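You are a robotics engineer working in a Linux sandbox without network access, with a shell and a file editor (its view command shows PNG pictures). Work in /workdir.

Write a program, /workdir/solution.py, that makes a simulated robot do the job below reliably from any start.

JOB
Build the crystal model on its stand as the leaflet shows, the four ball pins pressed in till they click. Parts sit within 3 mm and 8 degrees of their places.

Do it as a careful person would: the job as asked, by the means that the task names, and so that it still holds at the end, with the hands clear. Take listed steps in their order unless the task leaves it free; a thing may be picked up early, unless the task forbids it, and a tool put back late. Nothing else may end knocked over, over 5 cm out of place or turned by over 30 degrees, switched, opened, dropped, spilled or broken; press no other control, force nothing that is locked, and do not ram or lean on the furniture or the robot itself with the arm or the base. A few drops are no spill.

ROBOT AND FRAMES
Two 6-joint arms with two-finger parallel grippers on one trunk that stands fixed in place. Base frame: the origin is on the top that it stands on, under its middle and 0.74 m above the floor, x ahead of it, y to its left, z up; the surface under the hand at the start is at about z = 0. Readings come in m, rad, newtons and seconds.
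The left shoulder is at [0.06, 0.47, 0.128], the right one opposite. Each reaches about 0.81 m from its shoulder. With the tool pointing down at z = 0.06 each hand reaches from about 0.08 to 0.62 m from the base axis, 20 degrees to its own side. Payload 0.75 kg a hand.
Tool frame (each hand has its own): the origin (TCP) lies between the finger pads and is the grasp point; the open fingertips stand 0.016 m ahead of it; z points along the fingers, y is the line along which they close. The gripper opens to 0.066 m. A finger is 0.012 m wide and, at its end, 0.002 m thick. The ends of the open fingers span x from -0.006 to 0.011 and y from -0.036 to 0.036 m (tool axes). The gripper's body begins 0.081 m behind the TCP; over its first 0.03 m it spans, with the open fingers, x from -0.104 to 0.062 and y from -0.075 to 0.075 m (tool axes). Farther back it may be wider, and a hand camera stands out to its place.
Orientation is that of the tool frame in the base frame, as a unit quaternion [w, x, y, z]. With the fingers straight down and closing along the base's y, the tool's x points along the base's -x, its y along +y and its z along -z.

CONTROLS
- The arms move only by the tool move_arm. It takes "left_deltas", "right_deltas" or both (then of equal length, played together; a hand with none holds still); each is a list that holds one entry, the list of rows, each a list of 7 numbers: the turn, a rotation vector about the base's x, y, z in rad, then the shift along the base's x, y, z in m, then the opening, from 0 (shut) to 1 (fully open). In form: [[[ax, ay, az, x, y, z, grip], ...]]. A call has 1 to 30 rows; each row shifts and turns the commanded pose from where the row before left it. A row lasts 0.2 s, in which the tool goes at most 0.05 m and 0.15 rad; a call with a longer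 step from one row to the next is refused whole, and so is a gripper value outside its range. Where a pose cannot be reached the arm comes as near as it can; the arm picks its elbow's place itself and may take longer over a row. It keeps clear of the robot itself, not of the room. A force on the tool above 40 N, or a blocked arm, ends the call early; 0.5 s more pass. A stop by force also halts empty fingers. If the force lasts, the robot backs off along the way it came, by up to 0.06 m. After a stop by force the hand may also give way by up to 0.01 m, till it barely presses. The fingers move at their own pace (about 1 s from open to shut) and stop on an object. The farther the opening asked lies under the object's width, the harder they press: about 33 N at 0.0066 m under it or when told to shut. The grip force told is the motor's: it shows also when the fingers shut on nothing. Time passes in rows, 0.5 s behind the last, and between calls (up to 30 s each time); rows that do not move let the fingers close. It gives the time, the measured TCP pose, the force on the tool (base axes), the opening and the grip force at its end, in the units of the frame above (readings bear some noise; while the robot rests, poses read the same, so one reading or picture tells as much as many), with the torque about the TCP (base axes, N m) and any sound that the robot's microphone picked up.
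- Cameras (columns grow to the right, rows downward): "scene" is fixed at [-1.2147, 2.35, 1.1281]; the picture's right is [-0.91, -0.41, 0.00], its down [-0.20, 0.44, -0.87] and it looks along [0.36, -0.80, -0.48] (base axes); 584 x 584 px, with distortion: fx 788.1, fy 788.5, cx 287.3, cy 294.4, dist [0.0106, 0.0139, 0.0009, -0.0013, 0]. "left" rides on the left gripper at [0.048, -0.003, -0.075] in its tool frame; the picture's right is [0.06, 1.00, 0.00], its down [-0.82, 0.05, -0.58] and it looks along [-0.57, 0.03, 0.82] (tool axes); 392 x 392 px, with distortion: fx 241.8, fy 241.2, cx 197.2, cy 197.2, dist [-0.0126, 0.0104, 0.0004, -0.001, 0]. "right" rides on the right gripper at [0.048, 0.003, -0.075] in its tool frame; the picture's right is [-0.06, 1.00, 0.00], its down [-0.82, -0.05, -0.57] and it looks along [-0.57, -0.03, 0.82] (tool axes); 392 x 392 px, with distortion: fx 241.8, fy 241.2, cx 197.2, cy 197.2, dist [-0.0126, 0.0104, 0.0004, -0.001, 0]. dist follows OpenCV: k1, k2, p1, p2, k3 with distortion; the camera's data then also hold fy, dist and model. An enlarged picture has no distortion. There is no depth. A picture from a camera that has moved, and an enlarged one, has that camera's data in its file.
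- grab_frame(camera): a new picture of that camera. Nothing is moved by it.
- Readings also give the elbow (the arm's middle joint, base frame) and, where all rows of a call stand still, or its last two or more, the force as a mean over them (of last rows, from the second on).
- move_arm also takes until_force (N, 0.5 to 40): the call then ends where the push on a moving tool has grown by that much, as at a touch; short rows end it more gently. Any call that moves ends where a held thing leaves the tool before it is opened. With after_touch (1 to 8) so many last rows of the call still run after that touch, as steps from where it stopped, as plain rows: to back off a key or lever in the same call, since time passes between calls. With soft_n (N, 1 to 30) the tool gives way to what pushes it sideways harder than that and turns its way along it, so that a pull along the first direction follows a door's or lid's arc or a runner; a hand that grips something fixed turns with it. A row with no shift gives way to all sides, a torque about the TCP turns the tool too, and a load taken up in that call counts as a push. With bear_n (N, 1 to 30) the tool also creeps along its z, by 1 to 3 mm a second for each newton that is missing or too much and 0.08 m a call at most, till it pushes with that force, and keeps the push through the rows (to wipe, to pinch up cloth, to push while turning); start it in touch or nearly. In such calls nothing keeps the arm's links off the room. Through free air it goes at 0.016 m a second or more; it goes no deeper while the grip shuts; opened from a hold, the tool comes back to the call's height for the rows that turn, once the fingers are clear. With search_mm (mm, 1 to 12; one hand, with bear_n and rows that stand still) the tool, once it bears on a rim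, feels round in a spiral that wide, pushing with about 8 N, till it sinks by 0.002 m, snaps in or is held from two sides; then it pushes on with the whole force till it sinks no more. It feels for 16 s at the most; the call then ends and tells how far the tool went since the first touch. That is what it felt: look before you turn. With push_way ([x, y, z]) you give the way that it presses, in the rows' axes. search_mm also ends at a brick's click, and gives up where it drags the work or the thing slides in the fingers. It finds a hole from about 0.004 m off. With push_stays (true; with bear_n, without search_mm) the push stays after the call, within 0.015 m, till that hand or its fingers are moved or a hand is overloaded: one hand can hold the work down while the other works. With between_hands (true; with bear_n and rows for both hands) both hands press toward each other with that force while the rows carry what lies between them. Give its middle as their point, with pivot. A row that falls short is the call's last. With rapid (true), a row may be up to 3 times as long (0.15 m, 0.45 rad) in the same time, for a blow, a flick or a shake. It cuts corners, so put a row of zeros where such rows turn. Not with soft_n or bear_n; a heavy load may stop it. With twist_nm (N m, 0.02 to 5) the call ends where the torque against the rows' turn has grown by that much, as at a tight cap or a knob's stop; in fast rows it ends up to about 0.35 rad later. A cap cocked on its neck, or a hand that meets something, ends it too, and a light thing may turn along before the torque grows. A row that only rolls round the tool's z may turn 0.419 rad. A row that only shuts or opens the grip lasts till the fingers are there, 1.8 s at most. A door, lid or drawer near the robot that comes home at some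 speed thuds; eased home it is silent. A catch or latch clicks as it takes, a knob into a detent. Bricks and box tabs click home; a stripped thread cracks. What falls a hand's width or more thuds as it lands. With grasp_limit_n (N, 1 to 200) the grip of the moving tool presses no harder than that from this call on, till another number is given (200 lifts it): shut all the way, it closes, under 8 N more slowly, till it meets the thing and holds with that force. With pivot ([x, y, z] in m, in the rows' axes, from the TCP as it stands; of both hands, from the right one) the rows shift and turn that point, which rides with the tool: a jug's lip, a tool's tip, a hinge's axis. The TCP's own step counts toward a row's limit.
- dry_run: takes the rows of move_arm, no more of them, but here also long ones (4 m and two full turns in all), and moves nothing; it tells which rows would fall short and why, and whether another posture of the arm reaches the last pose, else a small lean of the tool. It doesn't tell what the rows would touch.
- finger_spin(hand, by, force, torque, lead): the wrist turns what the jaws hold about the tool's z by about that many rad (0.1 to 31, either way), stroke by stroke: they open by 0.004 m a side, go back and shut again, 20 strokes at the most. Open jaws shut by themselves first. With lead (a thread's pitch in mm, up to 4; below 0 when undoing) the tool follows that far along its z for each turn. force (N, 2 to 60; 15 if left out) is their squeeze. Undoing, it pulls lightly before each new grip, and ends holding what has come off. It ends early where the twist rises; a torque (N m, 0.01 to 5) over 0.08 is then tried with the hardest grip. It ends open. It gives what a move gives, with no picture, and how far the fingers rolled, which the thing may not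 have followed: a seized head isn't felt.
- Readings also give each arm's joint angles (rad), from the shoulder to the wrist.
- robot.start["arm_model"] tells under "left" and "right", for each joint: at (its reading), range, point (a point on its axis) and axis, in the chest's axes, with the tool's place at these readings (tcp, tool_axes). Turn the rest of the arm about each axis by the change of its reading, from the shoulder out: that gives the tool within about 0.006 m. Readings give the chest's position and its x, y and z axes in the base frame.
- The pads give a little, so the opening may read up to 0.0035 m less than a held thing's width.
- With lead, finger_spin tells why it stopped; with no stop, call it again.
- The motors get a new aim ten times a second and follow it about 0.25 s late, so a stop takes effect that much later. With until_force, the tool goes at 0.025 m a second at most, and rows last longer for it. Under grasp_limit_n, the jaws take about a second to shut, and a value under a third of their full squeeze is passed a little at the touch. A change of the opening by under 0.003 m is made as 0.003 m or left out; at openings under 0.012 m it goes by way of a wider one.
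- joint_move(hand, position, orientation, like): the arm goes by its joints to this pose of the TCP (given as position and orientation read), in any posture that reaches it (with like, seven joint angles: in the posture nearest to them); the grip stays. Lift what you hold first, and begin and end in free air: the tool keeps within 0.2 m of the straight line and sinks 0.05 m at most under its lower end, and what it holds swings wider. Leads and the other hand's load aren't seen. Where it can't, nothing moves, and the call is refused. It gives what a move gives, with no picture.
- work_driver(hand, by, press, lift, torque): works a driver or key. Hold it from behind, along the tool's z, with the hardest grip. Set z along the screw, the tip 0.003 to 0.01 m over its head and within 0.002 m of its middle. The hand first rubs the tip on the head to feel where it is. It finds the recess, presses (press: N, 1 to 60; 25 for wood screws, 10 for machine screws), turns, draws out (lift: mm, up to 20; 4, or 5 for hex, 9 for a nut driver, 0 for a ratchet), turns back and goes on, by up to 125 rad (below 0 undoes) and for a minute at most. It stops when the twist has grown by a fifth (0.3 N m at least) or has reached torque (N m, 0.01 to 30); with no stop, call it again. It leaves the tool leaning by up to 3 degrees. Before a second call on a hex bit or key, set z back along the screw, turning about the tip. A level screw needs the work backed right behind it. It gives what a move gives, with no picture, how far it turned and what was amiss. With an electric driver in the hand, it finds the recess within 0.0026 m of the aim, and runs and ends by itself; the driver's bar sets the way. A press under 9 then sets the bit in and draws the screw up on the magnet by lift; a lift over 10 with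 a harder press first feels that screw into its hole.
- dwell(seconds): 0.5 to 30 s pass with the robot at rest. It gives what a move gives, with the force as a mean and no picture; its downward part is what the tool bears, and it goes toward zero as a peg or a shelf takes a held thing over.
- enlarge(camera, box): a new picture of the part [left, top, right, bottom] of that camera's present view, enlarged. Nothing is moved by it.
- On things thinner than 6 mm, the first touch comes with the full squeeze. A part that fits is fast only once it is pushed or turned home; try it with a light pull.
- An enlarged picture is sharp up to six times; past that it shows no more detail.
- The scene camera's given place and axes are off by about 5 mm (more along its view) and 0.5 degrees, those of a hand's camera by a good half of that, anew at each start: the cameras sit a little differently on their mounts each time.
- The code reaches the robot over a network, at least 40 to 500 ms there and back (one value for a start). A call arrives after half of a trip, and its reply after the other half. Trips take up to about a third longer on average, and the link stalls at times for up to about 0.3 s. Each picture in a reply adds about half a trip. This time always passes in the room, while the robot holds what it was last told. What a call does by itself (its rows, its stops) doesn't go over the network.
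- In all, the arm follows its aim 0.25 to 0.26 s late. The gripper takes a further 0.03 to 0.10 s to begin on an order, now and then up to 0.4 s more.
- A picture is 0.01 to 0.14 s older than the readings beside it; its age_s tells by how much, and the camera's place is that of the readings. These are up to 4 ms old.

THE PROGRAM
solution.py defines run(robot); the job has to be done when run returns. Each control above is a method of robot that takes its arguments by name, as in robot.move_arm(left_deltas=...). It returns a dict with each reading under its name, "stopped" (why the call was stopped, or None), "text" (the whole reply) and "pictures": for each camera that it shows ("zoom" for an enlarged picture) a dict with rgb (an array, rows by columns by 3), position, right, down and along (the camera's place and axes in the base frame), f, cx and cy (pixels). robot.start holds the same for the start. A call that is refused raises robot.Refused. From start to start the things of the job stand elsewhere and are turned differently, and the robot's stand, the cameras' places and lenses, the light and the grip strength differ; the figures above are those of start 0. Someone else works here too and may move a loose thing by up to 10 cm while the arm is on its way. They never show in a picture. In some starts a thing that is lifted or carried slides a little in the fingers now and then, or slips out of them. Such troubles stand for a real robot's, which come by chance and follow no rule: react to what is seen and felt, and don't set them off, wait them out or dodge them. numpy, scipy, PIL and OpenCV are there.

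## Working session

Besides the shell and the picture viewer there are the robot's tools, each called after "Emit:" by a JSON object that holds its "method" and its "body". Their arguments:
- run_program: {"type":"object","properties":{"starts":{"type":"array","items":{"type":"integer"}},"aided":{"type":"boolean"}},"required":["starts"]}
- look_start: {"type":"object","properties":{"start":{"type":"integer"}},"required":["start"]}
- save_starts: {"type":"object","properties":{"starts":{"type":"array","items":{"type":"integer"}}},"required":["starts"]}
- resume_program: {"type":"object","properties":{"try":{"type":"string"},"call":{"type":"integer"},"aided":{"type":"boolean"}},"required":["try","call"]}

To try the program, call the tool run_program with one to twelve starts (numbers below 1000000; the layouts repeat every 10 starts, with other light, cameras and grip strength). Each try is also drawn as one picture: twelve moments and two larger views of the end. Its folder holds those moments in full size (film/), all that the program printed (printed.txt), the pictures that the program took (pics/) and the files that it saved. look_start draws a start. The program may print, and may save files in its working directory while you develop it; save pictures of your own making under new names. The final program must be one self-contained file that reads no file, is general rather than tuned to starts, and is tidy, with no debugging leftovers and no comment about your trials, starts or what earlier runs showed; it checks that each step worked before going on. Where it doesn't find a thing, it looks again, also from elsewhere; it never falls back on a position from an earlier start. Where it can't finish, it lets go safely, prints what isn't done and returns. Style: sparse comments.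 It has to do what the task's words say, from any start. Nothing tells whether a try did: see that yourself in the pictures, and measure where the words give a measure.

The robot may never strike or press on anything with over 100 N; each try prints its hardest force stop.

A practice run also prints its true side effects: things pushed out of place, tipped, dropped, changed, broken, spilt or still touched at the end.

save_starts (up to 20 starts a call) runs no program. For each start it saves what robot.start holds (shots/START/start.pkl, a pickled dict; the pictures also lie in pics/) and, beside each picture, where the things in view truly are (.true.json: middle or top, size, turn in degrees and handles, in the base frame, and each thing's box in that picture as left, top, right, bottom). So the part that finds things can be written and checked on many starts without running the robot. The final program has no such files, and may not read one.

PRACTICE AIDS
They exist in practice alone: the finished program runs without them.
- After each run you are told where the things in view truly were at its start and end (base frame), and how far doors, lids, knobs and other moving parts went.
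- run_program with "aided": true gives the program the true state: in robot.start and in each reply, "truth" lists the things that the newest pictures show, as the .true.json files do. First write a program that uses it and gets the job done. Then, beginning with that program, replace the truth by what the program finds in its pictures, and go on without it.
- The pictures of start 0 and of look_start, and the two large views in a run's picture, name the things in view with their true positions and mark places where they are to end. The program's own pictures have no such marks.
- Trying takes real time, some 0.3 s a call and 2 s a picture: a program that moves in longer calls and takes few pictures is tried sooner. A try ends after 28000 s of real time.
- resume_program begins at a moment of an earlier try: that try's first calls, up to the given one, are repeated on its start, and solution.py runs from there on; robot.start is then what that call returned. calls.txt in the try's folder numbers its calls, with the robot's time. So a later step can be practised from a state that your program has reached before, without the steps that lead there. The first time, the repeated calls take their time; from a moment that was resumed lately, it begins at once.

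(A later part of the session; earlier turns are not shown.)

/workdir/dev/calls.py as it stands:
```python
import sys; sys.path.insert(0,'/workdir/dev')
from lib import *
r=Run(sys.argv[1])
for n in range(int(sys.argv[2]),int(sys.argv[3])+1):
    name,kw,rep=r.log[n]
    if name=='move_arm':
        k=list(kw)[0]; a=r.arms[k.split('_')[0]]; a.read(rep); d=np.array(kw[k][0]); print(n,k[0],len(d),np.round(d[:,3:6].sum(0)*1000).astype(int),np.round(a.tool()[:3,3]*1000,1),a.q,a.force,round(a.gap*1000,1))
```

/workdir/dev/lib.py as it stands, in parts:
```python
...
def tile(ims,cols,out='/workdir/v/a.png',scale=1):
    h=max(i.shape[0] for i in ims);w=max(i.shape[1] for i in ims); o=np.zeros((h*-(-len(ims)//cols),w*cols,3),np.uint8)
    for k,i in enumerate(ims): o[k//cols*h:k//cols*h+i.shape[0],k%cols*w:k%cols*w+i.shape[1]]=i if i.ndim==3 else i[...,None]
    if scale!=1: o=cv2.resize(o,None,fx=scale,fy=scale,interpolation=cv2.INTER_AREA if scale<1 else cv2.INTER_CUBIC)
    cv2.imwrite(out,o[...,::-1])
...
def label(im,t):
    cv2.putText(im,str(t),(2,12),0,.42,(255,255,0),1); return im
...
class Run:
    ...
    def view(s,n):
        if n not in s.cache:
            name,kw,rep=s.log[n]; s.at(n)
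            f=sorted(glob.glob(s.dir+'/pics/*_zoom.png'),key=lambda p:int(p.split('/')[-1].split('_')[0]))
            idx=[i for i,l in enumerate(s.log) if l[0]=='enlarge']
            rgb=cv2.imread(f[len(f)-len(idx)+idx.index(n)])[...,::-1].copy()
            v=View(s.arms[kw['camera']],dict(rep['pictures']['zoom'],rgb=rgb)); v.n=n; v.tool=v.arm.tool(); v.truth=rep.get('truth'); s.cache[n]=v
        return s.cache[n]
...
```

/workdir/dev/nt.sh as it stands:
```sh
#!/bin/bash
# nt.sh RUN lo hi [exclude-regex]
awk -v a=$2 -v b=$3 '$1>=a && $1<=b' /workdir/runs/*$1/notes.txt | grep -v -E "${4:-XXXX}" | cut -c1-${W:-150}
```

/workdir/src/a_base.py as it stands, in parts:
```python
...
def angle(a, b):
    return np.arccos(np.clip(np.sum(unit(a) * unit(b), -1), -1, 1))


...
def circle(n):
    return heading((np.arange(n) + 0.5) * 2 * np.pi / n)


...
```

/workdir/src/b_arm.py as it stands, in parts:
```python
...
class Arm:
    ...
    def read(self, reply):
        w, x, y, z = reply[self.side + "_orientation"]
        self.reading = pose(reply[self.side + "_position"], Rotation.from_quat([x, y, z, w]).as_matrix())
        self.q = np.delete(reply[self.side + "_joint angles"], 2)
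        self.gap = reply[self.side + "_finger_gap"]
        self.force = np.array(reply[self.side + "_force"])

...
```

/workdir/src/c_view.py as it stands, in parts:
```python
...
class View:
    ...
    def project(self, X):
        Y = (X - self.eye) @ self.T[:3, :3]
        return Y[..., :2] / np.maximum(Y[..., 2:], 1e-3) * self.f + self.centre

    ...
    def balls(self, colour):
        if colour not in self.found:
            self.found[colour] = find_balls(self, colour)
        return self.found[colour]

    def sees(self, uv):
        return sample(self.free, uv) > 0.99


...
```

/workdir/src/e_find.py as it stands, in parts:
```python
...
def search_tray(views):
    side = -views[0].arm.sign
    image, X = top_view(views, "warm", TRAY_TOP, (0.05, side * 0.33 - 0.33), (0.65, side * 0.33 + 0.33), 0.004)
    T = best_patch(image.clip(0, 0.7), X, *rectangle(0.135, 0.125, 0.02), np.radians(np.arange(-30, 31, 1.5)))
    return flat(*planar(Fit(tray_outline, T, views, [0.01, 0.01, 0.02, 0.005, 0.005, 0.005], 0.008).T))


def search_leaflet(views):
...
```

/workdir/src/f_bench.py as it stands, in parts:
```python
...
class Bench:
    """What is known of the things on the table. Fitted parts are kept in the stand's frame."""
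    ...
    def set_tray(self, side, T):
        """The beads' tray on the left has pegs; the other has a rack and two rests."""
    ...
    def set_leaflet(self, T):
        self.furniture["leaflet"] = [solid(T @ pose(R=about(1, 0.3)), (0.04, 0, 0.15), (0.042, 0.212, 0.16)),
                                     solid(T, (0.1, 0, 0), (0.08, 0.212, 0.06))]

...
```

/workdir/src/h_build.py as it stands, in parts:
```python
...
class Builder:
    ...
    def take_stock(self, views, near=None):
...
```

```bash
cd /workdir && cat src/c_view.py src/c_wfit.py
```

```text
# ---------------------------------------------------------------- pictures

FINGER_HULL = np.array([[x, y, z] for z, xs, ys in ((0.018, (-0.004, 0.009), (-0.0015, 0.004)),
                                                    (-0.06, (-0.025, 0.031), (0.0, 0.023))) for x in xs for y in ys])


class View:
    """A picture of a hand camera, placed by its arm's calibration."""

    def __init__(self, arm, picture):
        self.arm, self.q, self.gap, self.rgb = arm, arm.q, arm.gap, picture["rgb"]
        self.f, self.centre = picture["f"], np.array([picture["cx"], picture["cy"]])
        self.reading = camera_pose(picture)
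        self.layers, self.found = {}, {}
        self.place()
        self.free = np.ones(self.rgb.shape[:2], np.float32)
        for side in (-1, 1):
            self.hide(apply(arm.tool_at(self.q), (FINGER_HULL + [0, self.gap / 2, 0]) * [1, side, 1]))

    def place(self):
        self.T = self.arm.camera_at(self.q, self.reading)
        self.eye = self.T[:3, 3]

    def hide(self, X):
        cv2.fillConvexPoly(self.free, cv2.convexHull(self.project(X).clip(-3e4, 3e4).astype(np.int32)), 0)

    def project(self, X):
        Y = (X - self.eye) @ self.T[:3, :3]
        return Y[..., :2] / np.maximum(Y[..., 2:], 1e-3) * self.f + self.centre

    def rays(self, uv):
        return unit(np.concatenate([(uv - self.centre) / self.f, np.ones_like(uv[..., :1])], -1))

    def layer(self, name, blur=0.7):
        """An image in which the named material stands out bright."""
        if (name, blur) not in self.layers:
            green, warm, light = shades(self.rgb, blur)
            layer = LAYERS[name](green - self.arm.cast[0], warm - self.arm.cast[1], light)
            self.layers[name, blur] = layer.astype(np.float32)
        return self.layers[name, blur]

    def edges(self, blur):
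        """The direction of the edge at each pixel, faint or strong, as a vector of the doubled angle."""
        if ("edges", blur) not in self.layers:
            dy, dx = np.gradient(self.layer("any", blur), axis=(0, 1))
            power = np.sum(dx * dx + dy * dy, 2)
            scale = np.sqrt(power * (cv2.dilate(power, np.ones((3, 3))) + 4 * np.median(power))) + 1e-9
            self.layers["edges", blur] = np.dstack([np.sum(dx * dx - dy * dy, 2), np.sum(2 * dx * dy, 2)]) / scale[..., None]
        return self.layers["edges", blur]

    def balls(self, colour):
        if colour not in self.found:
            self.found[colour] = find_balls(self, colour)
        return self.found[colour]

    def sees(self, uv):
        return sample(self.free, uv) > 0.99


BALL_LEVELS = {"green": 0.45, "red": 0.26}
LAYERS = {
    "any": lambda green, warm, light: np.dstack([0.6 * green, 0.3 * warm, 0.6 * light]),
    "green": lambda green, warm, light: green - 0.5 * np.maximum(warm, 0),
    "red": lambda green, warm, light: -green,
    "warm": lambda green, warm, light: warm,
    "light": lambda green, warm, light: light,
    "dark": lambda green, warm, light: -light,
    "wood": lambda green, warm, light: 0.5 * warm - green,
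    "brass": lambda green, warm, light: green + 0.3 * warm + 0.3 * light,
    "grey": lambda green, warm, light: -np.hypot(green, 0.4 * np.maximum(warm, 0)).clip(0, 0.3),
    "white": lambda green, warm, light: 0.25 * light - np.hypot(green, 0.4 * np.maximum(warm, 0)).clip(0, 0.3),
}


def shades(rgb, blur):
    r, g, b = cv2.split(np.log(cv2.GaussianBlur(rgb.astype(np.float32), (0, 0), blur) + 8))
    return g - (r + b) / 2, r - b, (r + g + b) / 3


def colour_cast(views):
    """How far the table's green is tinted in these pictures."""
    green, warm, _ = np.concatenate([np.reshape(shades(view.rgb[:140], 2), (3, -1)) for view in views], 1)
    count, greens, warms = np.histogram2d(green, warm, (28, 35), ((0.06, 0.34), (-0.3, 0.4)))
    i, j = np.unravel_index(ndimage.gaussian_filter(count, 1.5).argmax(), count.shape)
    return greens[i] - 0.175, warms[j] + 0.01


def sample(image, uv):
    points = uv.reshape(-1, 2).astype(np.float32)
    grid = np.pad(points, ((0, 1024 - len(points) % 1024), (0, 0))).reshape(-1, 1024, 2)
    values = cv2.remap(image, grid, None, cv2.INTER_LINEAR).reshape((-1,) + image.shape[2:])
    return values[:len(points)].reshape(uv.shape[:-1] + image.shape[2:])


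def edge_steps(view, name, uv, normal, reach):
    """How far along each normal the layer falls off most steeply, and by how much."""
    s = np.arange(-np.ceil(reach) - 5.5, np.ceil(reach) + 5.6, 0.5)
    profile = sample(view.layer(name), uv[:, None] + s[:, None] * normal[:, None])
    fall = profile[:, :-6] - profile[:, 6:]
    fall = norm(fall) if name == "any" else fall
    shading = np.minimum(fall[:, :-14], fall[:, 14:]).clip(0)
    fall, s = fall[:, 7:-7] - shading, s[10:-10]
    k = np.argmax(fall * np.exp(-0.5 * (s / reach) ** 2), 1)
    step, fall, window = s[k], fall[np.arange(len(k)), k], np.arange(-2.5, 2.6, 0.5)
    for _ in range(2):
        line = uv[:, None] + (step[:, None] + window)[..., None] * normal[:, None]
        colours = sample(view.rgb, line).astype(float)
        rise = np.sum(np.diff(colours, axis=1) * (colours[:, -1:] - colours[:, :1]), -1).clip(0) ** 2 + 1e-6
        step = step + rise @ (window[1:] - 0.25) / rise.sum(1)
    return step, fall * view.sees(line[:, 0]) * view.sees(line[:, -1])


def cone_through(rays):
    n = np.linalg.lstsq(rays, np.ones(len(rays)), rcond=None)[0]
    return unit(n), np.arccos(min(1 / norm(n), 1 - 1e-9))


def find_balls(view, colour):
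    """Round things of a colour, each as its direction in the camera's frame and its angular radius."""
    level = BALL_LEVELS[colour]
    layer, rng, found = view.layer(colour), np.random.default_rng(0), []
    mask = cv2.morphologyEx((layer > level).astype(np.uint8), cv2.MORPH_OPEN, np.ones((3, 3)))
    for contour in cv2.findContours(mask, cv2.RETR_EXTERNAL, cv2.CHAIN_APPROX_NONE)[0]:
        rays = view.rays(contour[:, 0].astype(float))
        for _ in range(3):
            if len(rays) < 0.1 * view.f:
                break
            a, b, c = rays[rng.integers(len(rays), size=(3, 200))]
            axes = unit(np.cross(b - a, c - a))
            axes *= np.sign(axes[:, 2:])
            halves = angle(axes, a)
            slack = (0.8 / view.f + 0.015 * halves)[:, None]
            miss = np.arccos(np.clip(axes @ rays.T, -1, 1)) - halves[:, None]
            best = np.argmax((np.abs(miss) < slack).sum(1) * (halves > 0.02) * (halves < 0.3))
            if not 0.02 < halves[best] < 0.3:
                break
            ball = refine_ball(view, colour, level, *cone_through(rays[np.abs(miss[best]) < slack[best]]))
            if ball and all(angle(ball[0], axis) > 0.5 * half for axis, half in found):
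                found.append(ball)
            rays = rays[miss[best] > 2 * slack[best]]
    return found


def refine_ball(view, colour, level, axis, half):
    def rim(scale):
        directions = (circle(72) * np.sin(scale * half) + UP * np.cos(scale * half)) @ swing(UP, axis).T
        return directions[:, :2] / directions[:, 2:] * view.f + view.centre

    for _ in range(2):
        if not 0.015 < half < 0.35:
            return None
        uv, normal = rim(1), unit(rim(1.01) - rim(1))
        step, fall = edge_steps(view, colour, uv, normal, 2 + 0.03 * half * view.f)
        rays = view.rays(uv + step[:, None] * normal)[fall > 0.05]
        for slack in (3, 1.5, 1):
            if len(rays) < 28:
                return None
            axis, half = cone_through(rays)
            rays = rays[np.abs(angle(rays, axis) - half) < slack * (0.6 / view.f + 0.006 * half)]
    inside = np.r_[rim(0.8), rim(0.5)]
    inside = inside[view.sees(inside)]
    return (axis, half) if len(inside) > 50 and np.mean(sample(view.layer(colour), inside) > 0.8 * level) > 0.6 else None


def top_view(views, name, z, low, high, cell=0.002):
    """The layer as seen on the level z, indexed by x and y; nan where no picture shows it."""
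    x, y = np.meshgrid(np.arange(low[0], high[0], cell), np.arange(low[1], high[1], cell), indexing="ij")
    X, stack = np.stack([x, y, np.full_like(x, z)], -1), []
    for view in views:
        uv = view.project(X)
        stack.append(np.where(view.sees(uv), sample(view.layer(name), uv), np.inf))
    stack = np.sort(stack, 0)
    count = np.isfinite(stack).sum(0)
    return np.where(count > 0, np.take_along_axis(stack, (count // 2)[None], 0)[0], np.nan), X


# ---------------------------------------------------------------- outlines
# An outline is a list of (layer, points, tangents, outward directions) in a thing's own frame.

def ring(layer, centre, radius, n=20, keep=None):
    out = circle(n) if keep is None else circle(n)[keep(circle(n))]
    return layer, centre + radius * out, np.cross(UP, out), out


def line(layer, a, b, out, n=16):
    return layer, np.linspace(a, b, n), np.tile(unit(np.subtract(b, a)), (n, 1)), np.tile(out, (n, 1))


def slab(layer, eye, a, b, z):
    """The top edges of a board, but for those whose side faces the eye squarely."""
    half, lines = np.array([a, b, 0]), []
    for out in heading(np.arange(4) * np.pi / 2):
        middle, along = out * half + z * UP, 0.95 * np.cross(UP, out) * half
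        if out @ unit(eye - middle) < 0.15:
            lines.append(line(layer, middle - along, middle + along, out, 24))
    return lines


def flanks(layer, eye, radius, z0, z1, n=16):
    bearing, wide = np.arctan2(eye[1], eye[0]), np.arccos(min(radius / (norm(eye[:2]) + 1e-9), 1))
    sides = heading(bearing + np.array([-wide, wide])) if wide > 0.3 else []
    return [line(layer, radius * out + z0 * UP, radius * out + z1 * UP, out, n) for out in sides]


def ends(layer, eye, radius, half):
    """The arcs of a cylinder's two ends that belong to its silhouette."""
    return [ring(layer, s * half * UP, radius, 28, keep=lambda out: (out @ eye > radius) != (s * eye[2] > half))
            for s in (-1, 1)]


def limb(layer, eye, radius, clear=1.0, n=64):
    tip = radius / norm(eye)
    out = (circle(n) * np.sqrt(max(1 - tip * tip, 0)) + tip * UP) @ swing(UP, eye).T
    out = out[np.abs(out[:, 2]) <= clear]
    return layer, radius * out, np.cross(unit(eye), out), out


def toward(eye, axis):
    """Orientations with these z axes whose x axes are turned to the eye."""
    side = unit(np.cross(axis, eye) + [0, 1e-9, 0])
    return np.stack([np.cross(side, axis), side, axis], -1)


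def turned(lines, R):
    return [(line[0], *(values @ R.T for values in line[1:])) for line in lines]


def shown(line, eye, spheres):
    """The stretch of a line that is neither before nor behind these spheres."""
    ray, to = unit(line[1] - eye), spheres[:, :3] - eye
    keep = np.all(norm(to) ** 2 - (ray @ to.T) ** 2 > spheres[:, 3] ** 2, 1)
    return (line[0], *(values[keep] for values in line[1:]))


def traced(view, outline, T, solids):
    """The outline's points that this picture shows, with their pixels and outward normals."""
    for layer, X, tangent, out in outline(apply(inv(T), view.eye)):
        uv, along, outward = (view.project(apply(T, X + 1e-4 * d)) for d in (0, tangent, out))
        normal = unit(along - uv)[:, ::-1] * [1, -1]
        normal *= np.sign(np.sum(normal * (outward - uv), 1))[:, None]
        X = apply(T, X)
        keep = view.sees(uv) & ~hidden(view.eye, X, solids)
        if keep.any():
            yield layer, X[keep], uv[keep], normal[keep]


def hidden(eye, X, solids):
    if solids is None or not len(solids) or not len(X):
        return np.zeros(len(X), bool)
    ray, to = unit(X - eye), solids[:, :3] - eye
    depth = ray @ to.T
    return np.any((norm(to) ** 2 - depth ** 2 < solids[:, 3] ** 2) & (depth > 0)
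                  & (depth < norm(X - eye)[:, None] - 0.004), 1)


class Fit:
    """Moves an outline onto the edges in the pictures, starting from a pose known to within a spread."""

    def __init__(self, outline, T, views, spread, reach=0.004, solids=None, start=None):
        guess, prior = T, np.diag(1 / np.asarray(spread, float) ** 2)
        T = guess if start is None else start
        for scale in (1, 1, 0.6, 0.6, 0.35, 0.2, 0, 0):
            H, g, self.points, self.hits = np.zeros((6, 6)), np.zeros(6), 0, {}
            for view in views:
                for layer, X, uv, normal in traced(view, outline, T, solids):
                    depth = (X - view.eye) @ view.T[:3, 2]
                    pixels = max(2.5, scale * reach * view.f / depth.mean(), 0.0004 * view.f / depth.mean())
                    step, fall = edge_steps(view, layer, uv, normal, pixels)
                    plane = np.c_[normal * view.f, -np.sum(normal * (uv - view.centre), 1)] @ view.T[:3, :3].T
                    J = np.c_[np.cross(X - T[:3, 3], plane), plane] / depth[:, None]
                    w = np.clip(fall / 0.08 - 0.3, 0, 1) / (1 + (step / (0.45 * pixels)) ** 2) ** 2
                    H += J.T @ (J * w[:, None]) / (0.5 * pixels) ** 2
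                    g += J.T @ (w * step) / (0.5 * pixels) ** 2
                    self.points += len(X)
                    self.hits[layer] = self.hits.get(layer, 0) + int(np.sum(w > 0.25))
            T = nudged(T, np.linalg.solve(H + prior, g - prior @ offset(T, guess)))
        self.T, self.information = T, H
        self.support = sum(self.hits.values()) / max(self.points, 25)


def best_patch(image, X, weight, reach, yaws):
    """Where, and at which yaw, a pattern (+1 inside, -1 around it) fits a top view best."""
    cell = X[1, 0, 0] - X[0, 0, 0]
    k = np.arange(-int(reach / cell), int(reach / cell) + 1) * cell
    grid = np.stack(np.meshgrid(k, k, indexing="ij"), -1)
    known, values = np.isfinite(image).astype(np.float32), np.nan_to_num(image).astype(np.float32)
    best = (-np.inf, None)
    for yaw in yaws:
        kernel, score, share = weight(*np.moveaxis(grid @ about(2, yaw)[:2, :2], -1, 0)), 0, 1
        for sign in (1, -1):
            part = (kernel * sign > 0).astype(np.float32)
            total, count = (cv2.filter2D(a, -1, part / part.sum(), borderType=cv2.BORDER_CONSTANT)
                            for a in (values, known))
            score, share = score + sign * total / np.maximum(count, 0.05), np.minimum(share, count)
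        score = score * np.sqrt(share.clip(0)) * (share > 0.2)
        i, j = np.unravel_index(score.argmax(), score.shape)
        if score[i, j] > best[0]:
            best = (score[i, j], flat(*X[i, j, :2], yaw))
    return best[1]


def rectangle(a, b, band=0.01):
    def weight(x, y):
        d = np.maximum(np.abs(x) - a, np.abs(y) - b)
        return -np.sign(d) * (np.abs(d) < band)
    return weight, np.hypot(a + band, b + band)
```

```bash
cd /workdir && grep -n "stock\|HALT" runs/017_start76/notes.txt | head -20; W=170 dev/nt.sh 017_start76 330 420 | head -70; cat dev/lib.py | head -60
```

```text
15:82 stock {'green bead': 1, 'black tube': 4, 'ball pin': 4, 'white frame': 1}
20:82 stock {'green bead': 1}
199:352 HALT a part has gone from its place
202:358 stock {'green bead': 1}
207:366 HALT a part has gone from its place
210:372 stock {'green bead': 1}
486:802 stock {'green bead': 1}
487:830 stock {'green bead': 1}
488:836 stock {'green bead': 1}
491:866 stock {'green bead': 1}
492:894 stock {'green bead': 1}
493:900 stock {'green bead': 1}
496:930 stock {'green bead': 1}
497:958 stock {'green bead': 1}
498:964 stock {'green bead': 1}
501:994 stock {'green bead': 1}
502:1022 stock {'green bead': 1}
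503:1028 stock {'green bead': 1}
506:1058 stock {'green bead': 1}
507:1086 stock {'green bead': 1}
331 pin top 0.875 [0.72 5.26 4.97]
335 push 4 [ 2.9 5.2 14.3] [0.2 0.35 0.01]
336 push 8 [ 3.8 6.1 20. ] [ 0.27 -0.36 -0.57]
337 push 12 [ 4.5 5.8 20.9] [ 0.27 -0.36 -0.57]
338 push 16 [ 3.7 4.9 23.5] [-0.06 -0.17 -0.57]
339 push 20 [ 2.7 4.5 25.3] [ 0.12 -0.61 -0.86]
340 push 24 [ 2.5 4.6 32.1] [ 0.54 -2.21 -2.02]
341 CALL ['heard: snap']
341 push 28 [ 2.5 1.1 32.3] [ 0.32 -4.46 -4.82]
344 seated 0.911 56 [0. 0. 0. 1.17 2.94 0.55]
346 seated 0.933 120 [-0. 0. 0. 1.24 2.92 0.75]
348 seated 1 128 [ 0. -0. 0. 1.21 3.03 0.89]
350 seated 0.914 128 [-0. -0. -0. 1.3 3.12 0.24]
352 HALT a part has gone from its place
352 ==== ball pin 4
358 red ball [ 0.28 -0.13 0.09] 0.333
358 stock {'green bead': 1}
358 ==== ball pin 4
360 seated 1 64 [ 0. -0. -0. 1.48 2.38 1.14]
362 seated 1 128 [ 0. -0. 0. 1.75 2.7 0.09]
364 seated 0.945 128 [ 0. -0. 0. 1.45 2.72 0.62]
366 HALT a part has gone from its place
366 ==== ball pin 4
372 red ball [ 0.28 -0.13 0.09] 0.356
372 stock {'green bead': 1}
372 ==== ball pin 4
374 seated 0.969 64 [0. 0. 0. 1.48 2.78 0.67]
376 seated 0.984 128 [0. 0. 0. 1.46 2.72 0.72]
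378 seated 0.977 128 [ 0. -0. -0. 1.14 2.68 0.32]
378 ==== ball pin 3
382 inspect ball pin [ 266.65 -358. 90.02] [0. 0. 1.] 0.836
382 shaft [ 0. -0. 1.] 0.391
382 plan right 0.183 0.0297 lean 7.76 [-0.13 -0. -0.99] [3. 0. 7.] 0.048 [ 0.22 -0.05 0.09] 0
385 last look 1 [ 0. -0. -0. -0.03 -0.21 -0.6 ]
389 gripped 28.2 [ 1.57 0.59 7.81 -0.6 -0.93 -0.16] [-5.4 -1.5 0.2]
390 ==== ball pin 3
391 held axis 0.973 0.531
391 hold True [18.21 9.16 -2.42 -0.15 0.15 -0.24]
393 stand 0.824 199 {'brass': 37, 'wood': 38, 'red': 14, 'green': 42, 'light': 33} [-0.18 -0.18 21.73 2.03 -0.59 -0.66]
394 held axis 0.946 0.408
394 hold True [-3.16 -0.08 0.45 0.53 0.2 -0.24]
397 held axis 0.895 0.436
397 hold True [-1.44 -5.31 0.12 -0.09 -0.26 -0.17]
398 hover stand 0.8 105 {'brass': 26, 'wood': 25, 'red': 12, 'green': 10, 'light': 11} [-1.14 0.51 2.84 -0.88 0.5 0.16]
402 held axis 0.972 0.457
402 hold True [-0.76 0.01 0.1 0. -0.08 -0.19]
404 held axis 0.944 0.431
404 hold True [ 20.86 -11.09 -3. -0.13 -0.17 -0.58]
404 entered [[-0.38 0.17 -8.36]] [ 1.1 3.7 10.2]
405 down 0 [14.54 -5.4 -1.58 2.4 2.43 5.31] [2.3 9.7 9.5]
410 pin top 1 [2.79 2.5 5.5 ]
414 push 4 [ 4.1 10.9 17.7] [-0.16 -0.42 -0.87]
415 push 8 [ 2.8 2. 16.5] [ 0.22 -0.45 -1.15]
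416 push 12 [ 1.9 6.4 20.6] [-0.13 -0.32 -1.15]
417 push 16 [ 1.3 1.9 22.1] [ 0.08 -0.83 -1.16]
418 CALL ['heard: snap']
418 push 20 [ 0.6 -0.2 22.1] [-1.13 -1.9 -3.78]
import glob,pickle,sys,time
for f in sorted(glob.glob('/workdir/src/*.py')): exec(compile(open(f).read(),f,'exec'))
np.set_printoptions(precision=2,suppress=True,linewidth=200)
def unpack(p): return dict(p,rgb=cv2.imdecode(p['rgb'],1))
class Fake: pass
def load(run):
    log=pickle.load(open(f'/workdir/runs/{run}/log.pkl','rb')); r=Fake(); r.start=log[0][2]
    arms={s:Arm(r,s) for s in('left','right')}; views=[]
    for n,(name,kw,rep) in enumerate(log):
        if name=='move_arm':
            for a in arms.values(): a.read(rep)
        if name=='enlarge' and kw['camera']!='scene':
            v=View(arms[kw['camera']],unpack(rep['pictures']['zoom'])); v.truth=rep.get('truth'); v.n=n; views.append(v)
    for a in arms.values():
        V=[v for v in views if v.arm is a][:13]
        if V: a.cast=colour_cast(V)
    return arms,views,log
def tile(ims,cols,out='/workdir/v/a.png',scale=1):
    h=max(i.shape[0] for i in ims);w=max(i.shape[1] for i in ims); o=np.zeros((h*-(-len(ims)//cols),w*cols,3),np.uint8)
    for k,i in enumerate(ims): o[k//cols*h:k//cols*h+i.shape[0],k%cols*w:k%cols*w+i.shape[1]]=i if i.ndim==3 else i[...,None]
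    if scale!=1: o=cv2.resize(o,None,fx=scale,fy=scale,interpolation=cv2.INTER_AREA if scale<1 else cv2.INTER_CUBIC)
    cv2.imwrite(out,o[...,::-1])
def dots(im,uv,col=(255,255,0),k=1):
    for u in np.reshape(uv,(-1,2)):
        x,y=np.round((u+.5)*k-.5).astype(int)
        if 0<=x<im.shape[1] and 0<=y<im.shape[0]: im[y,x]=col
    return im
def label(im,t):
    cv2.putText(im,str(t),(2,12),0,.42,(255,255,0),1); return im
def grey(a,lo,hi): return np.clip((np.nan_to_num(a,nan=lo)-lo)/(hi-lo)*255,0,255).astype(np.uint8)
def note(*a,keep=None):
    if VERB[0]: print(*a)
VERB=[False]
KIND={k.name:k for k in KINDS}
class Run:
    def __init__(s,run):
        s.dir=glob.glob(f'/workdir/runs/*{run}')[-1]
        s.log,s.kept,s.state=pickle.load(open(s.dir+'/log.pkl','rb'))
        r=Fake(); r.start=s.log[0][2]
        if 'arm_model' not in r.start or not r.start['pictures']: r.start=s.state['start']
        s.arms={k:Arm(r,k) for k in('left','right')}
        for k,a in s.arms.items(): a.cal,a.origin,a.cast=s.state['arms'][k]
        s.cache={}
    def at(s,n):
        for m in range(n,-1,-1):
            if 'left_position' in s.log[m][2]:
                for a in s.arms.values(): a.read(s.log[m][2])
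                return
    def view(s,n):
        if n not in s.cache:
            name,kw,rep=s.log[n]; s.at(n)
            f=sorted(glob.glob(s.dir+'/pics/*_zoom.png'),key=lambda p:int(p.split('/')[-1].split('_')[0]))
            idx=[i for i,l in enumerate(s.log) if l[0]=='enlarge']
            rgb=cv2.imread(f[len(f)-len(idx)+idx.index(n)])[...,::-1].copy()
            v=View(s.arms[kw['camera']],dict(rep['pictures']['zoom'],rgb=rgb)); v.n=n; v.tool=v.arm.tool(); v.truth=rep.get('truth'); s.cache[n]=v
        return s.cache[n]
    def items(s,tag=None,kind=None,lo=0,hi=1e9):
        for n,t,k,T,vs in s.kept:
            if (tag is None or t in tag) and (kind is None or (k and kind in k)) and lo<=n<=hi:
                yield n,t,KIND.get(k),T,[s.view(m) for m,_ in vs]
```

```bash
cd /workdir && cat > dev/t.py <<'E'
exec(open('/workdir/dev/lib.py').read())
r=Run('017_start76')
X=np.array([0.077,0.243,0.017]); ims=[]
for n in [i for i,l in enumerate(r.log[:900]) if l[0]=='enlarge' and (i<83 or 838<i<900)]:
    v=r.view(n); uv=v.project(X)
    if (uv>-20).all() and (uv<412).all():
        print(n,v.arm.side,uv,v.sees(uv[None]),[ (v.eye+v.T[:3,:3]@a*0.017/np.sin(h)).round(3) for a,h in v.balls('green') if angle(v.T[:3,:3]@a,X-v.eye)<0.1])
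        im=v.rgb.copy(); cv2.circle(im,tuple(int(u) for u in uv),25,(255,255,0),1); ims.append(label(im,n))
tile(ims[:8],4,scale=0.8)
E
python3 dev/t.py
```

```text
16 left [112.88 105.87] [ True] [array([0.08, 0.25, 0.01])]
18 left [ 73.48 157.79] [False] []
20 left [ 94.44 135.75] [ True] [array([0.08, 0.25, 0.01])]
22 left [-13.42 161.88] [False] []
24 left [ 54.1  284.36] [False] []
26 left [ 70.72 249.75] [False] []
58 right [ 45.23 258.21] [False] []
60 right [140.95 235.23] [ True] [array([0.08, 0.25, 0.01])]
62 right [225.72 409.94] [False] []
64 right [235.07 331.01] [ True] [array([0.07, 0.26, 0.01])]
68 right [ -7.59 332.58] [False] []
854 left [119.53 123.12] [ True] [array([0.08, 0.25, 0.01])]
856 left [ 90.07 150.61] [False] []
858 left [110.16 110.81] [ True] [array([0.08, 0.25, 0.01])]
860 left [-13.83 114.72] [False] []
862 left [ 48.5  246.14] [False] []
864 left [ 62.08 212.74] [False] []
886 right [ 54.95 252.25] [False] []
888 right [146.01 232.72] [ True] [array([0.08, 0.26, 0.01])]
890 right [229.37 408.8 ] [False] []
892 right [241.7  337.55] [ True] [array([0.07, 0.27, 0.  ]), array([ 0.25, -0.01,  0.14])]
896 right [ 30.19 213.4 ] [False] []
```

View /workdir/v/a.png

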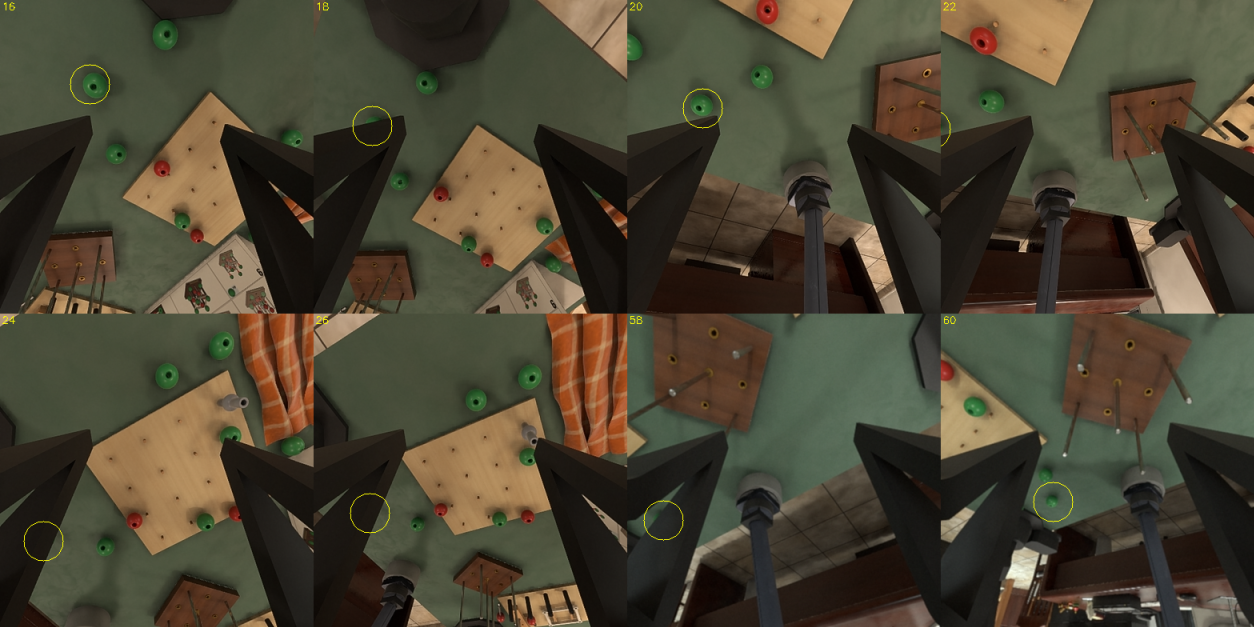

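```bash
cd /workdir && (dmesg 2>/dev/null | tail -5); cat /sys/fs/cgroup/memory.events 2>/dev/null; cat /sys/fs/cgroup/memory.max /sys/fs/cgroup/memory.peak 2>/dev/null; free -m; cat runs/017_start7[0-2]/printed.txt | cut -c1-200; cat src/d_cal.py | head -100
```

```text
               total        used        free      shared  buff/cache   available
Mem:            3984         361        3428          13         427        3622
Swap:              0           0           0
STOPPED a part has gone from its place
fitted 9 cpu 89 wall 1528 halts 19
fitted 20 cpu 118 wall 1729 halts 2
fitted 20 cpu 121 wall 1816 halts 2


# ---------------------------------------------------------------- calibration

class Calibration:
    """Fits an arm's joint, base and camera errors so that its pictures agree on the balls and the boards."""

    def __init__(self, arm):
        self.arm, self.views = arm, []
        self.colours, self.places, self.sightings = [], np.zeros((0, 3)), []
        self.boards, self.board_sightings = np.zeros((0, 3)), []

    def add(self, view):
        view.place()
        self.views.append(view)
        self.match(view, 0.16)
        self.solve(4)

    def match(self, view, doubt):
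        balls = [(colour, *ball) for colour in RADIUS for ball in view.balls(colour)]
        centres = [view.eye + view.T[:3, :3] @ axis * RADIUS[colour] / np.sin(half) for colour, axis, half in balls]
        keep = [i for i, c in enumerate(centres) if -0.02 - 0.3 * doubt < c[2] < 0.12 + 0.2 * doubt]
        expected = unit((self.places - view.eye) @ view.T[:3, :3])
        pairs = [(i, k, balls[i][1] - expected[k]) for i in keep for k, colour in enumerate(self.colours)
                 if colour == balls[i][0] and norm(balls[i][1] - expected[k]) < doubt + 0.03
                 and abs(np.log(norm(centres[i] - view.eye) / norm(self.places[k] - view.eye))) < 0.12 + 0.4 * doubt]
        shifts = [np.zeros(3)] + [d for _, _, d in pairs if norm(d) < doubt]
        shift = max(shifts, key=lambda s: len({i for i, _, d in pairs if norm(d - s) < 0.035}) - norm(s) / 0.09)
        for i in keep:
            miss, k = min([(norm(d - shift), k) for j, k, d in pairs if j == i], default=(1, 0))
            if miss > 0.03 + 0.1 * doubt:
                k = len(self.colours)
                self.colours.append(balls[i][0])
                self.places = np.r_[self.places, [centres[i]]]
            self.sightings.append((view, k, *balls[i][1:]))

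    def rematch(self):
        self.colours, self.places, self.sightings = [], np.zeros((0, 3)), []
        for view in self.views:
            self.match(view, 0.0)
        self.solve(8)

    def add_board(self, view, fit, T):
        """Takes in one picture's fit of a board that lies flat at about T."""
        state = planar(T)
        same = np.flatnonzero(norm((self.boards - state) * [1, 1, 0.1]) < 0.012)
        if not len(same):
            same, self.boards = [len(self.boards)], np.r_[self.boards, [state]]
        spread = np.linalg.inv(fit.information + np.eye(6)) + np.diag([0.0015] * 3 + [0.0002] * 3) ** 2
        self.board_sightings.append((view, same[-1], inv(view.T) @ fit.T, np.linalg.inv(np.linalg.cholesky(spread))))

    def last_board(self):
        return self.boards[self.board_sightings[-1][1]].copy()

    def solve(self, rounds):
        arm, n = self.arm, len(CAL_SPREAD)
        m = n + self.places.size
        for turn in range(rounds):
            H, g = np.eye(m + self.boards.size) * 10.0, np.zeros(m + self.boards.size)
            tolerance = max(2.5, 40 / 3 ** turn)

            def add(columns, J, r, scale=tolerance):
                w = 1 / (1 + r @ r / scale ** 2)
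                H[np.ix_(columns, columns)] += w * J.T @ J
                g[columns] += w * J.T @ r

            add(np.arange(n), np.diag(1 / CAL_SPREAD), arm.cal / CAL_SPREAD, np.inf)
            twists = {view: arm.camera_twists(view.q) for view in self.views}

            def moves(view, X):
                return twists[view][3:] + np.cross(twists[view][:3].T, X).T

            for k, X in enumerate(self.places):
                add([n + 3 * k + 2], np.array([[1 / 0.006]]), np.array([(X[2] - 0.02) / 0.006]), 1.5)
            for view, k, axis, half in self.sightings:
                ray, far = view.T[:3, :3] @ axis, RADIUS[self.colours[k]] / np.sin(half)
                W = swing(UP, ray).T / (far * np.array([[0.0015], [0.0015], [0.04]]))
                add(np.r_[:n, n + 3 * k:n + 3 * k + 3], W @ np.c_[moves(view, self.places[k]), -np.eye(3)],
                    W @ (view.eye + far * ray - self.places[k]))
            for view, k, seen, W in self.board_sightings:
                T = view.T @ seen
                J = np.c_[np.r_[twists[view][:3], moves(view, T[:3, 3])], -np.eye(6)[:, [3, 4, 2]]]
                add(np.r_[:n, m + 3 * k:m + 3 * k + 3], W @ J, W @ offset(T, flat(*self.boards[k])), 2 * tolerance)
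            step = -np.linalg.solve(H, g)
            arm.cal = arm.cal + step[:n]
            self.places = self.places + step[n:m].reshape(-1, 3)
            self.boards = self.boards + step[m:].reshape(-1, 3)
            for view in self.views:
                view.place()
```

```bash
cd /workdir && cat > dev/t.py <<'E'
exec(open('/workdir/dev/lib.py').read())
import resource
def mem(t): print(t, resource.getrusage(resource.RUSAGE_SELF).ru_maxrss//1024,'MB', round(time.process_time(),1))
mem('start')
r=Run('017_start77'); mem('log')
V={'left':[],'right':[]}
for n in [i for i,l in enumerate(r.log[:76]) if l[0]=='enlarge']:
    v=r.view(n); V[v.arm.side].append(v)
mem('views')
b=Builder.__new__(Builder); b.bench=Bench(); b.bench.stand=r.state['stand']
for s in V: b.bench.set_tray(s,search_tray(V[s])); mem('tray')
b.bench.set_leaflet(search_leaflet(V['left']+V['right']).T); mem('leaf')
for s in V: b.take_stock(V[s]); mem('stock')
print(sum(l.nbytes for s in V for v in V[s] for l in v.layers.values())/1e6)
from collections import Counter
print(Counter(k for s in V for v in V[s] for k in v.layers))
E
python3 dev/t.py
```

```text
start 82 MB 0.6
log 89 MB 0.6
views 127 MB 0.9
tray 147 MB 1.4
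tray 159 MB 1.9
leaf 190 MB 2.6
stock 321 MB 14.3
stock 424 MB 27.6
252.00896
Counter({('warm', 0.7): 35, ('grey', 0.7): 35, ('green', 0.7): 35, ('red', 0.7): 35, ('any', 0.7): 35, ('dark', 0.7): 35, ('white', 0.7): 35, ('any', np.float64(0.6)): 19, ('edges', np.float64(0.6)): 19})
```

```bash
cd /workdir && W=170 dev/nt.sh 017_start75 690 725; python3 dev/calls.py 017_start75 700 712 | cut -c1-220; cat > dev/t.py <<'E'
exec(open('/workdir/dev/lib.py').read())
r=Run('017_start75')
ns=[i for i,l in enumerate(r.log) if l[0]=='enlarge' and 695<i<725]
tile([label(r.view(n).rgb.copy(),n) for n in ns[:8]],4,scale=0.8)
E
python3 dev/t.py
```

```text
690 down 0 [ 0.36 3.06 -0.24 0.2 -0.02 1.37] [ 1.6 -0.3 4.8]
693 seated 1 64 [-0. -0. 0. 0.13 -0. 0.07]
693 ==== white frame 1
698 inspect white frame [ 342.08 -298.25 21.84] [0. 0.01 1. ] 0.78
698 plan right 0.84 0.754 lean 0.288 [-0. 0. -1.] [ 3. -50. 9.] 0.026 [0.32 0.05 0.12] 0
701 last look 0.816 [ 3.82 -2.08 -0.39 0.5 0.29 0.45]
704 gripped 6.9 [-1.12 3.34 -0.26 -0.15 -0.06 -1.38] [-0.6 0.3 3.9]
705 ==== white frame 1
706 held fit 0.529 34 [0.49 0.53 0.37 0.44 0.45 0.42 0.17 0.33]
706 hold False [0. 0. 0. 0. 0. 0.]
707 held fit 0.771 35 [0.6 0.77 0.29 0.45 0.11 0.16 0.28 0.21]
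707 hold True [-18.24 -16.67 -3.05 -0.13 -0.03 -0.62]
709 held fit 0.111 27 [0.11 0.11 0.1 0.19 0.11 0.14 0.22 0.11]
709 hold False [0. 0. 0. 0. 0. 0.]
710 held fit 0.115 26 [0.11 0.12 0.17 0.11 0.09 0.16 0.07 0.13]
710 hold False [0. 0. 0. 0. 0. 0.]
711 hover stand 0.602 118 {'brass': 7, 'wood': 25, 'red': 28, 'green': 4, 'light': 7} [-0.03 0. -0.18 0.48 0.23 0.04]
717 held fit 0.0741 27 [0.07 0.07 0.08 0.15 0.08 0.11 0.09 0.1 ]
717 hold False [0. 0. 0. 0. 0. 0.]
719 held fit 0.0357 28 [0.04 0.04 0.08 0.12 0.09 0.12 0.08 0.14]
719 hold False [0. 0. 0. 0. 0. 0.]
719 entered [[ 0.28 -0.74 -1.47] [ 0.28 -0.43 -1.54] [-0.03 -0.41 0.28] [-0.03 -0.72 0.35]] [3.3 6.4 5.9]
720 HALT the white frame did not go on
720 ==== white frame 1
721 held fit 0.185 27 [0.07 0.19 0.13 0.16 0.09 0.16 0.07 0.19]
721 hold False [0. 0. 0. 0. 0. 0.]
722 held fit 0.111 27 [0.07 0.11 0.05 0.19 0.18 0.11 0.1 0.03]
722 hold False [0. 0. 0. 0. 0. 0.]
725 stand 0.283 145 {'brass': 7, 'wood': 4, 'green': 3, 'red': 14, 'light': 13} [-0.66 2.22 68.88 2.79 -3.85 1.97]
700 r 20 [ -12   21 -120] [ 344.3 -250.2   75. ] [0.66 0.13 1.94 0.01 1.04 0.62] [1.3 1.8 4.6] 25.7
702 r 8 [  1   1 -32] [ 345.6 -248.5   43.5] [0.67 0.19 1.97 0.02 0.94 0.62] [2.5 2.4 5.2] 25.7
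703 r 8 [  1   0 -12] [ 346.5 -247.8   30.3] [0.67 0.22 1.99 0.01 0.9  0.63] [2.1 1.6 5.1] 25.7
704 r 2 [0 0 0] [ 346.2 -248.    29.4] [0.67 0.22 1.99 0.01 0.9  0.63] [-0.6  0.3  3.9] 6.9
705 r 9 [ 6  4 59] [ 348.  -246.2   73. ] [0.67 0.14 1.93 0.01 1.03 0.63] [-1.  -2.  -7.7] 6.9
708 r 28 [-66 247 113] [296.7   2.4 183. ] [ 1.12  0.67  0.72 -0.01  1.7  -1.53] [11.6 17.3  8.6] 5.6
712 r 7 [ -2   2 -13] [291.7   4.5 168.4] [ 1.12  0.64  0.81  0.    1.62 -1.53] [10.8 18.5  8.3] 5.1
```

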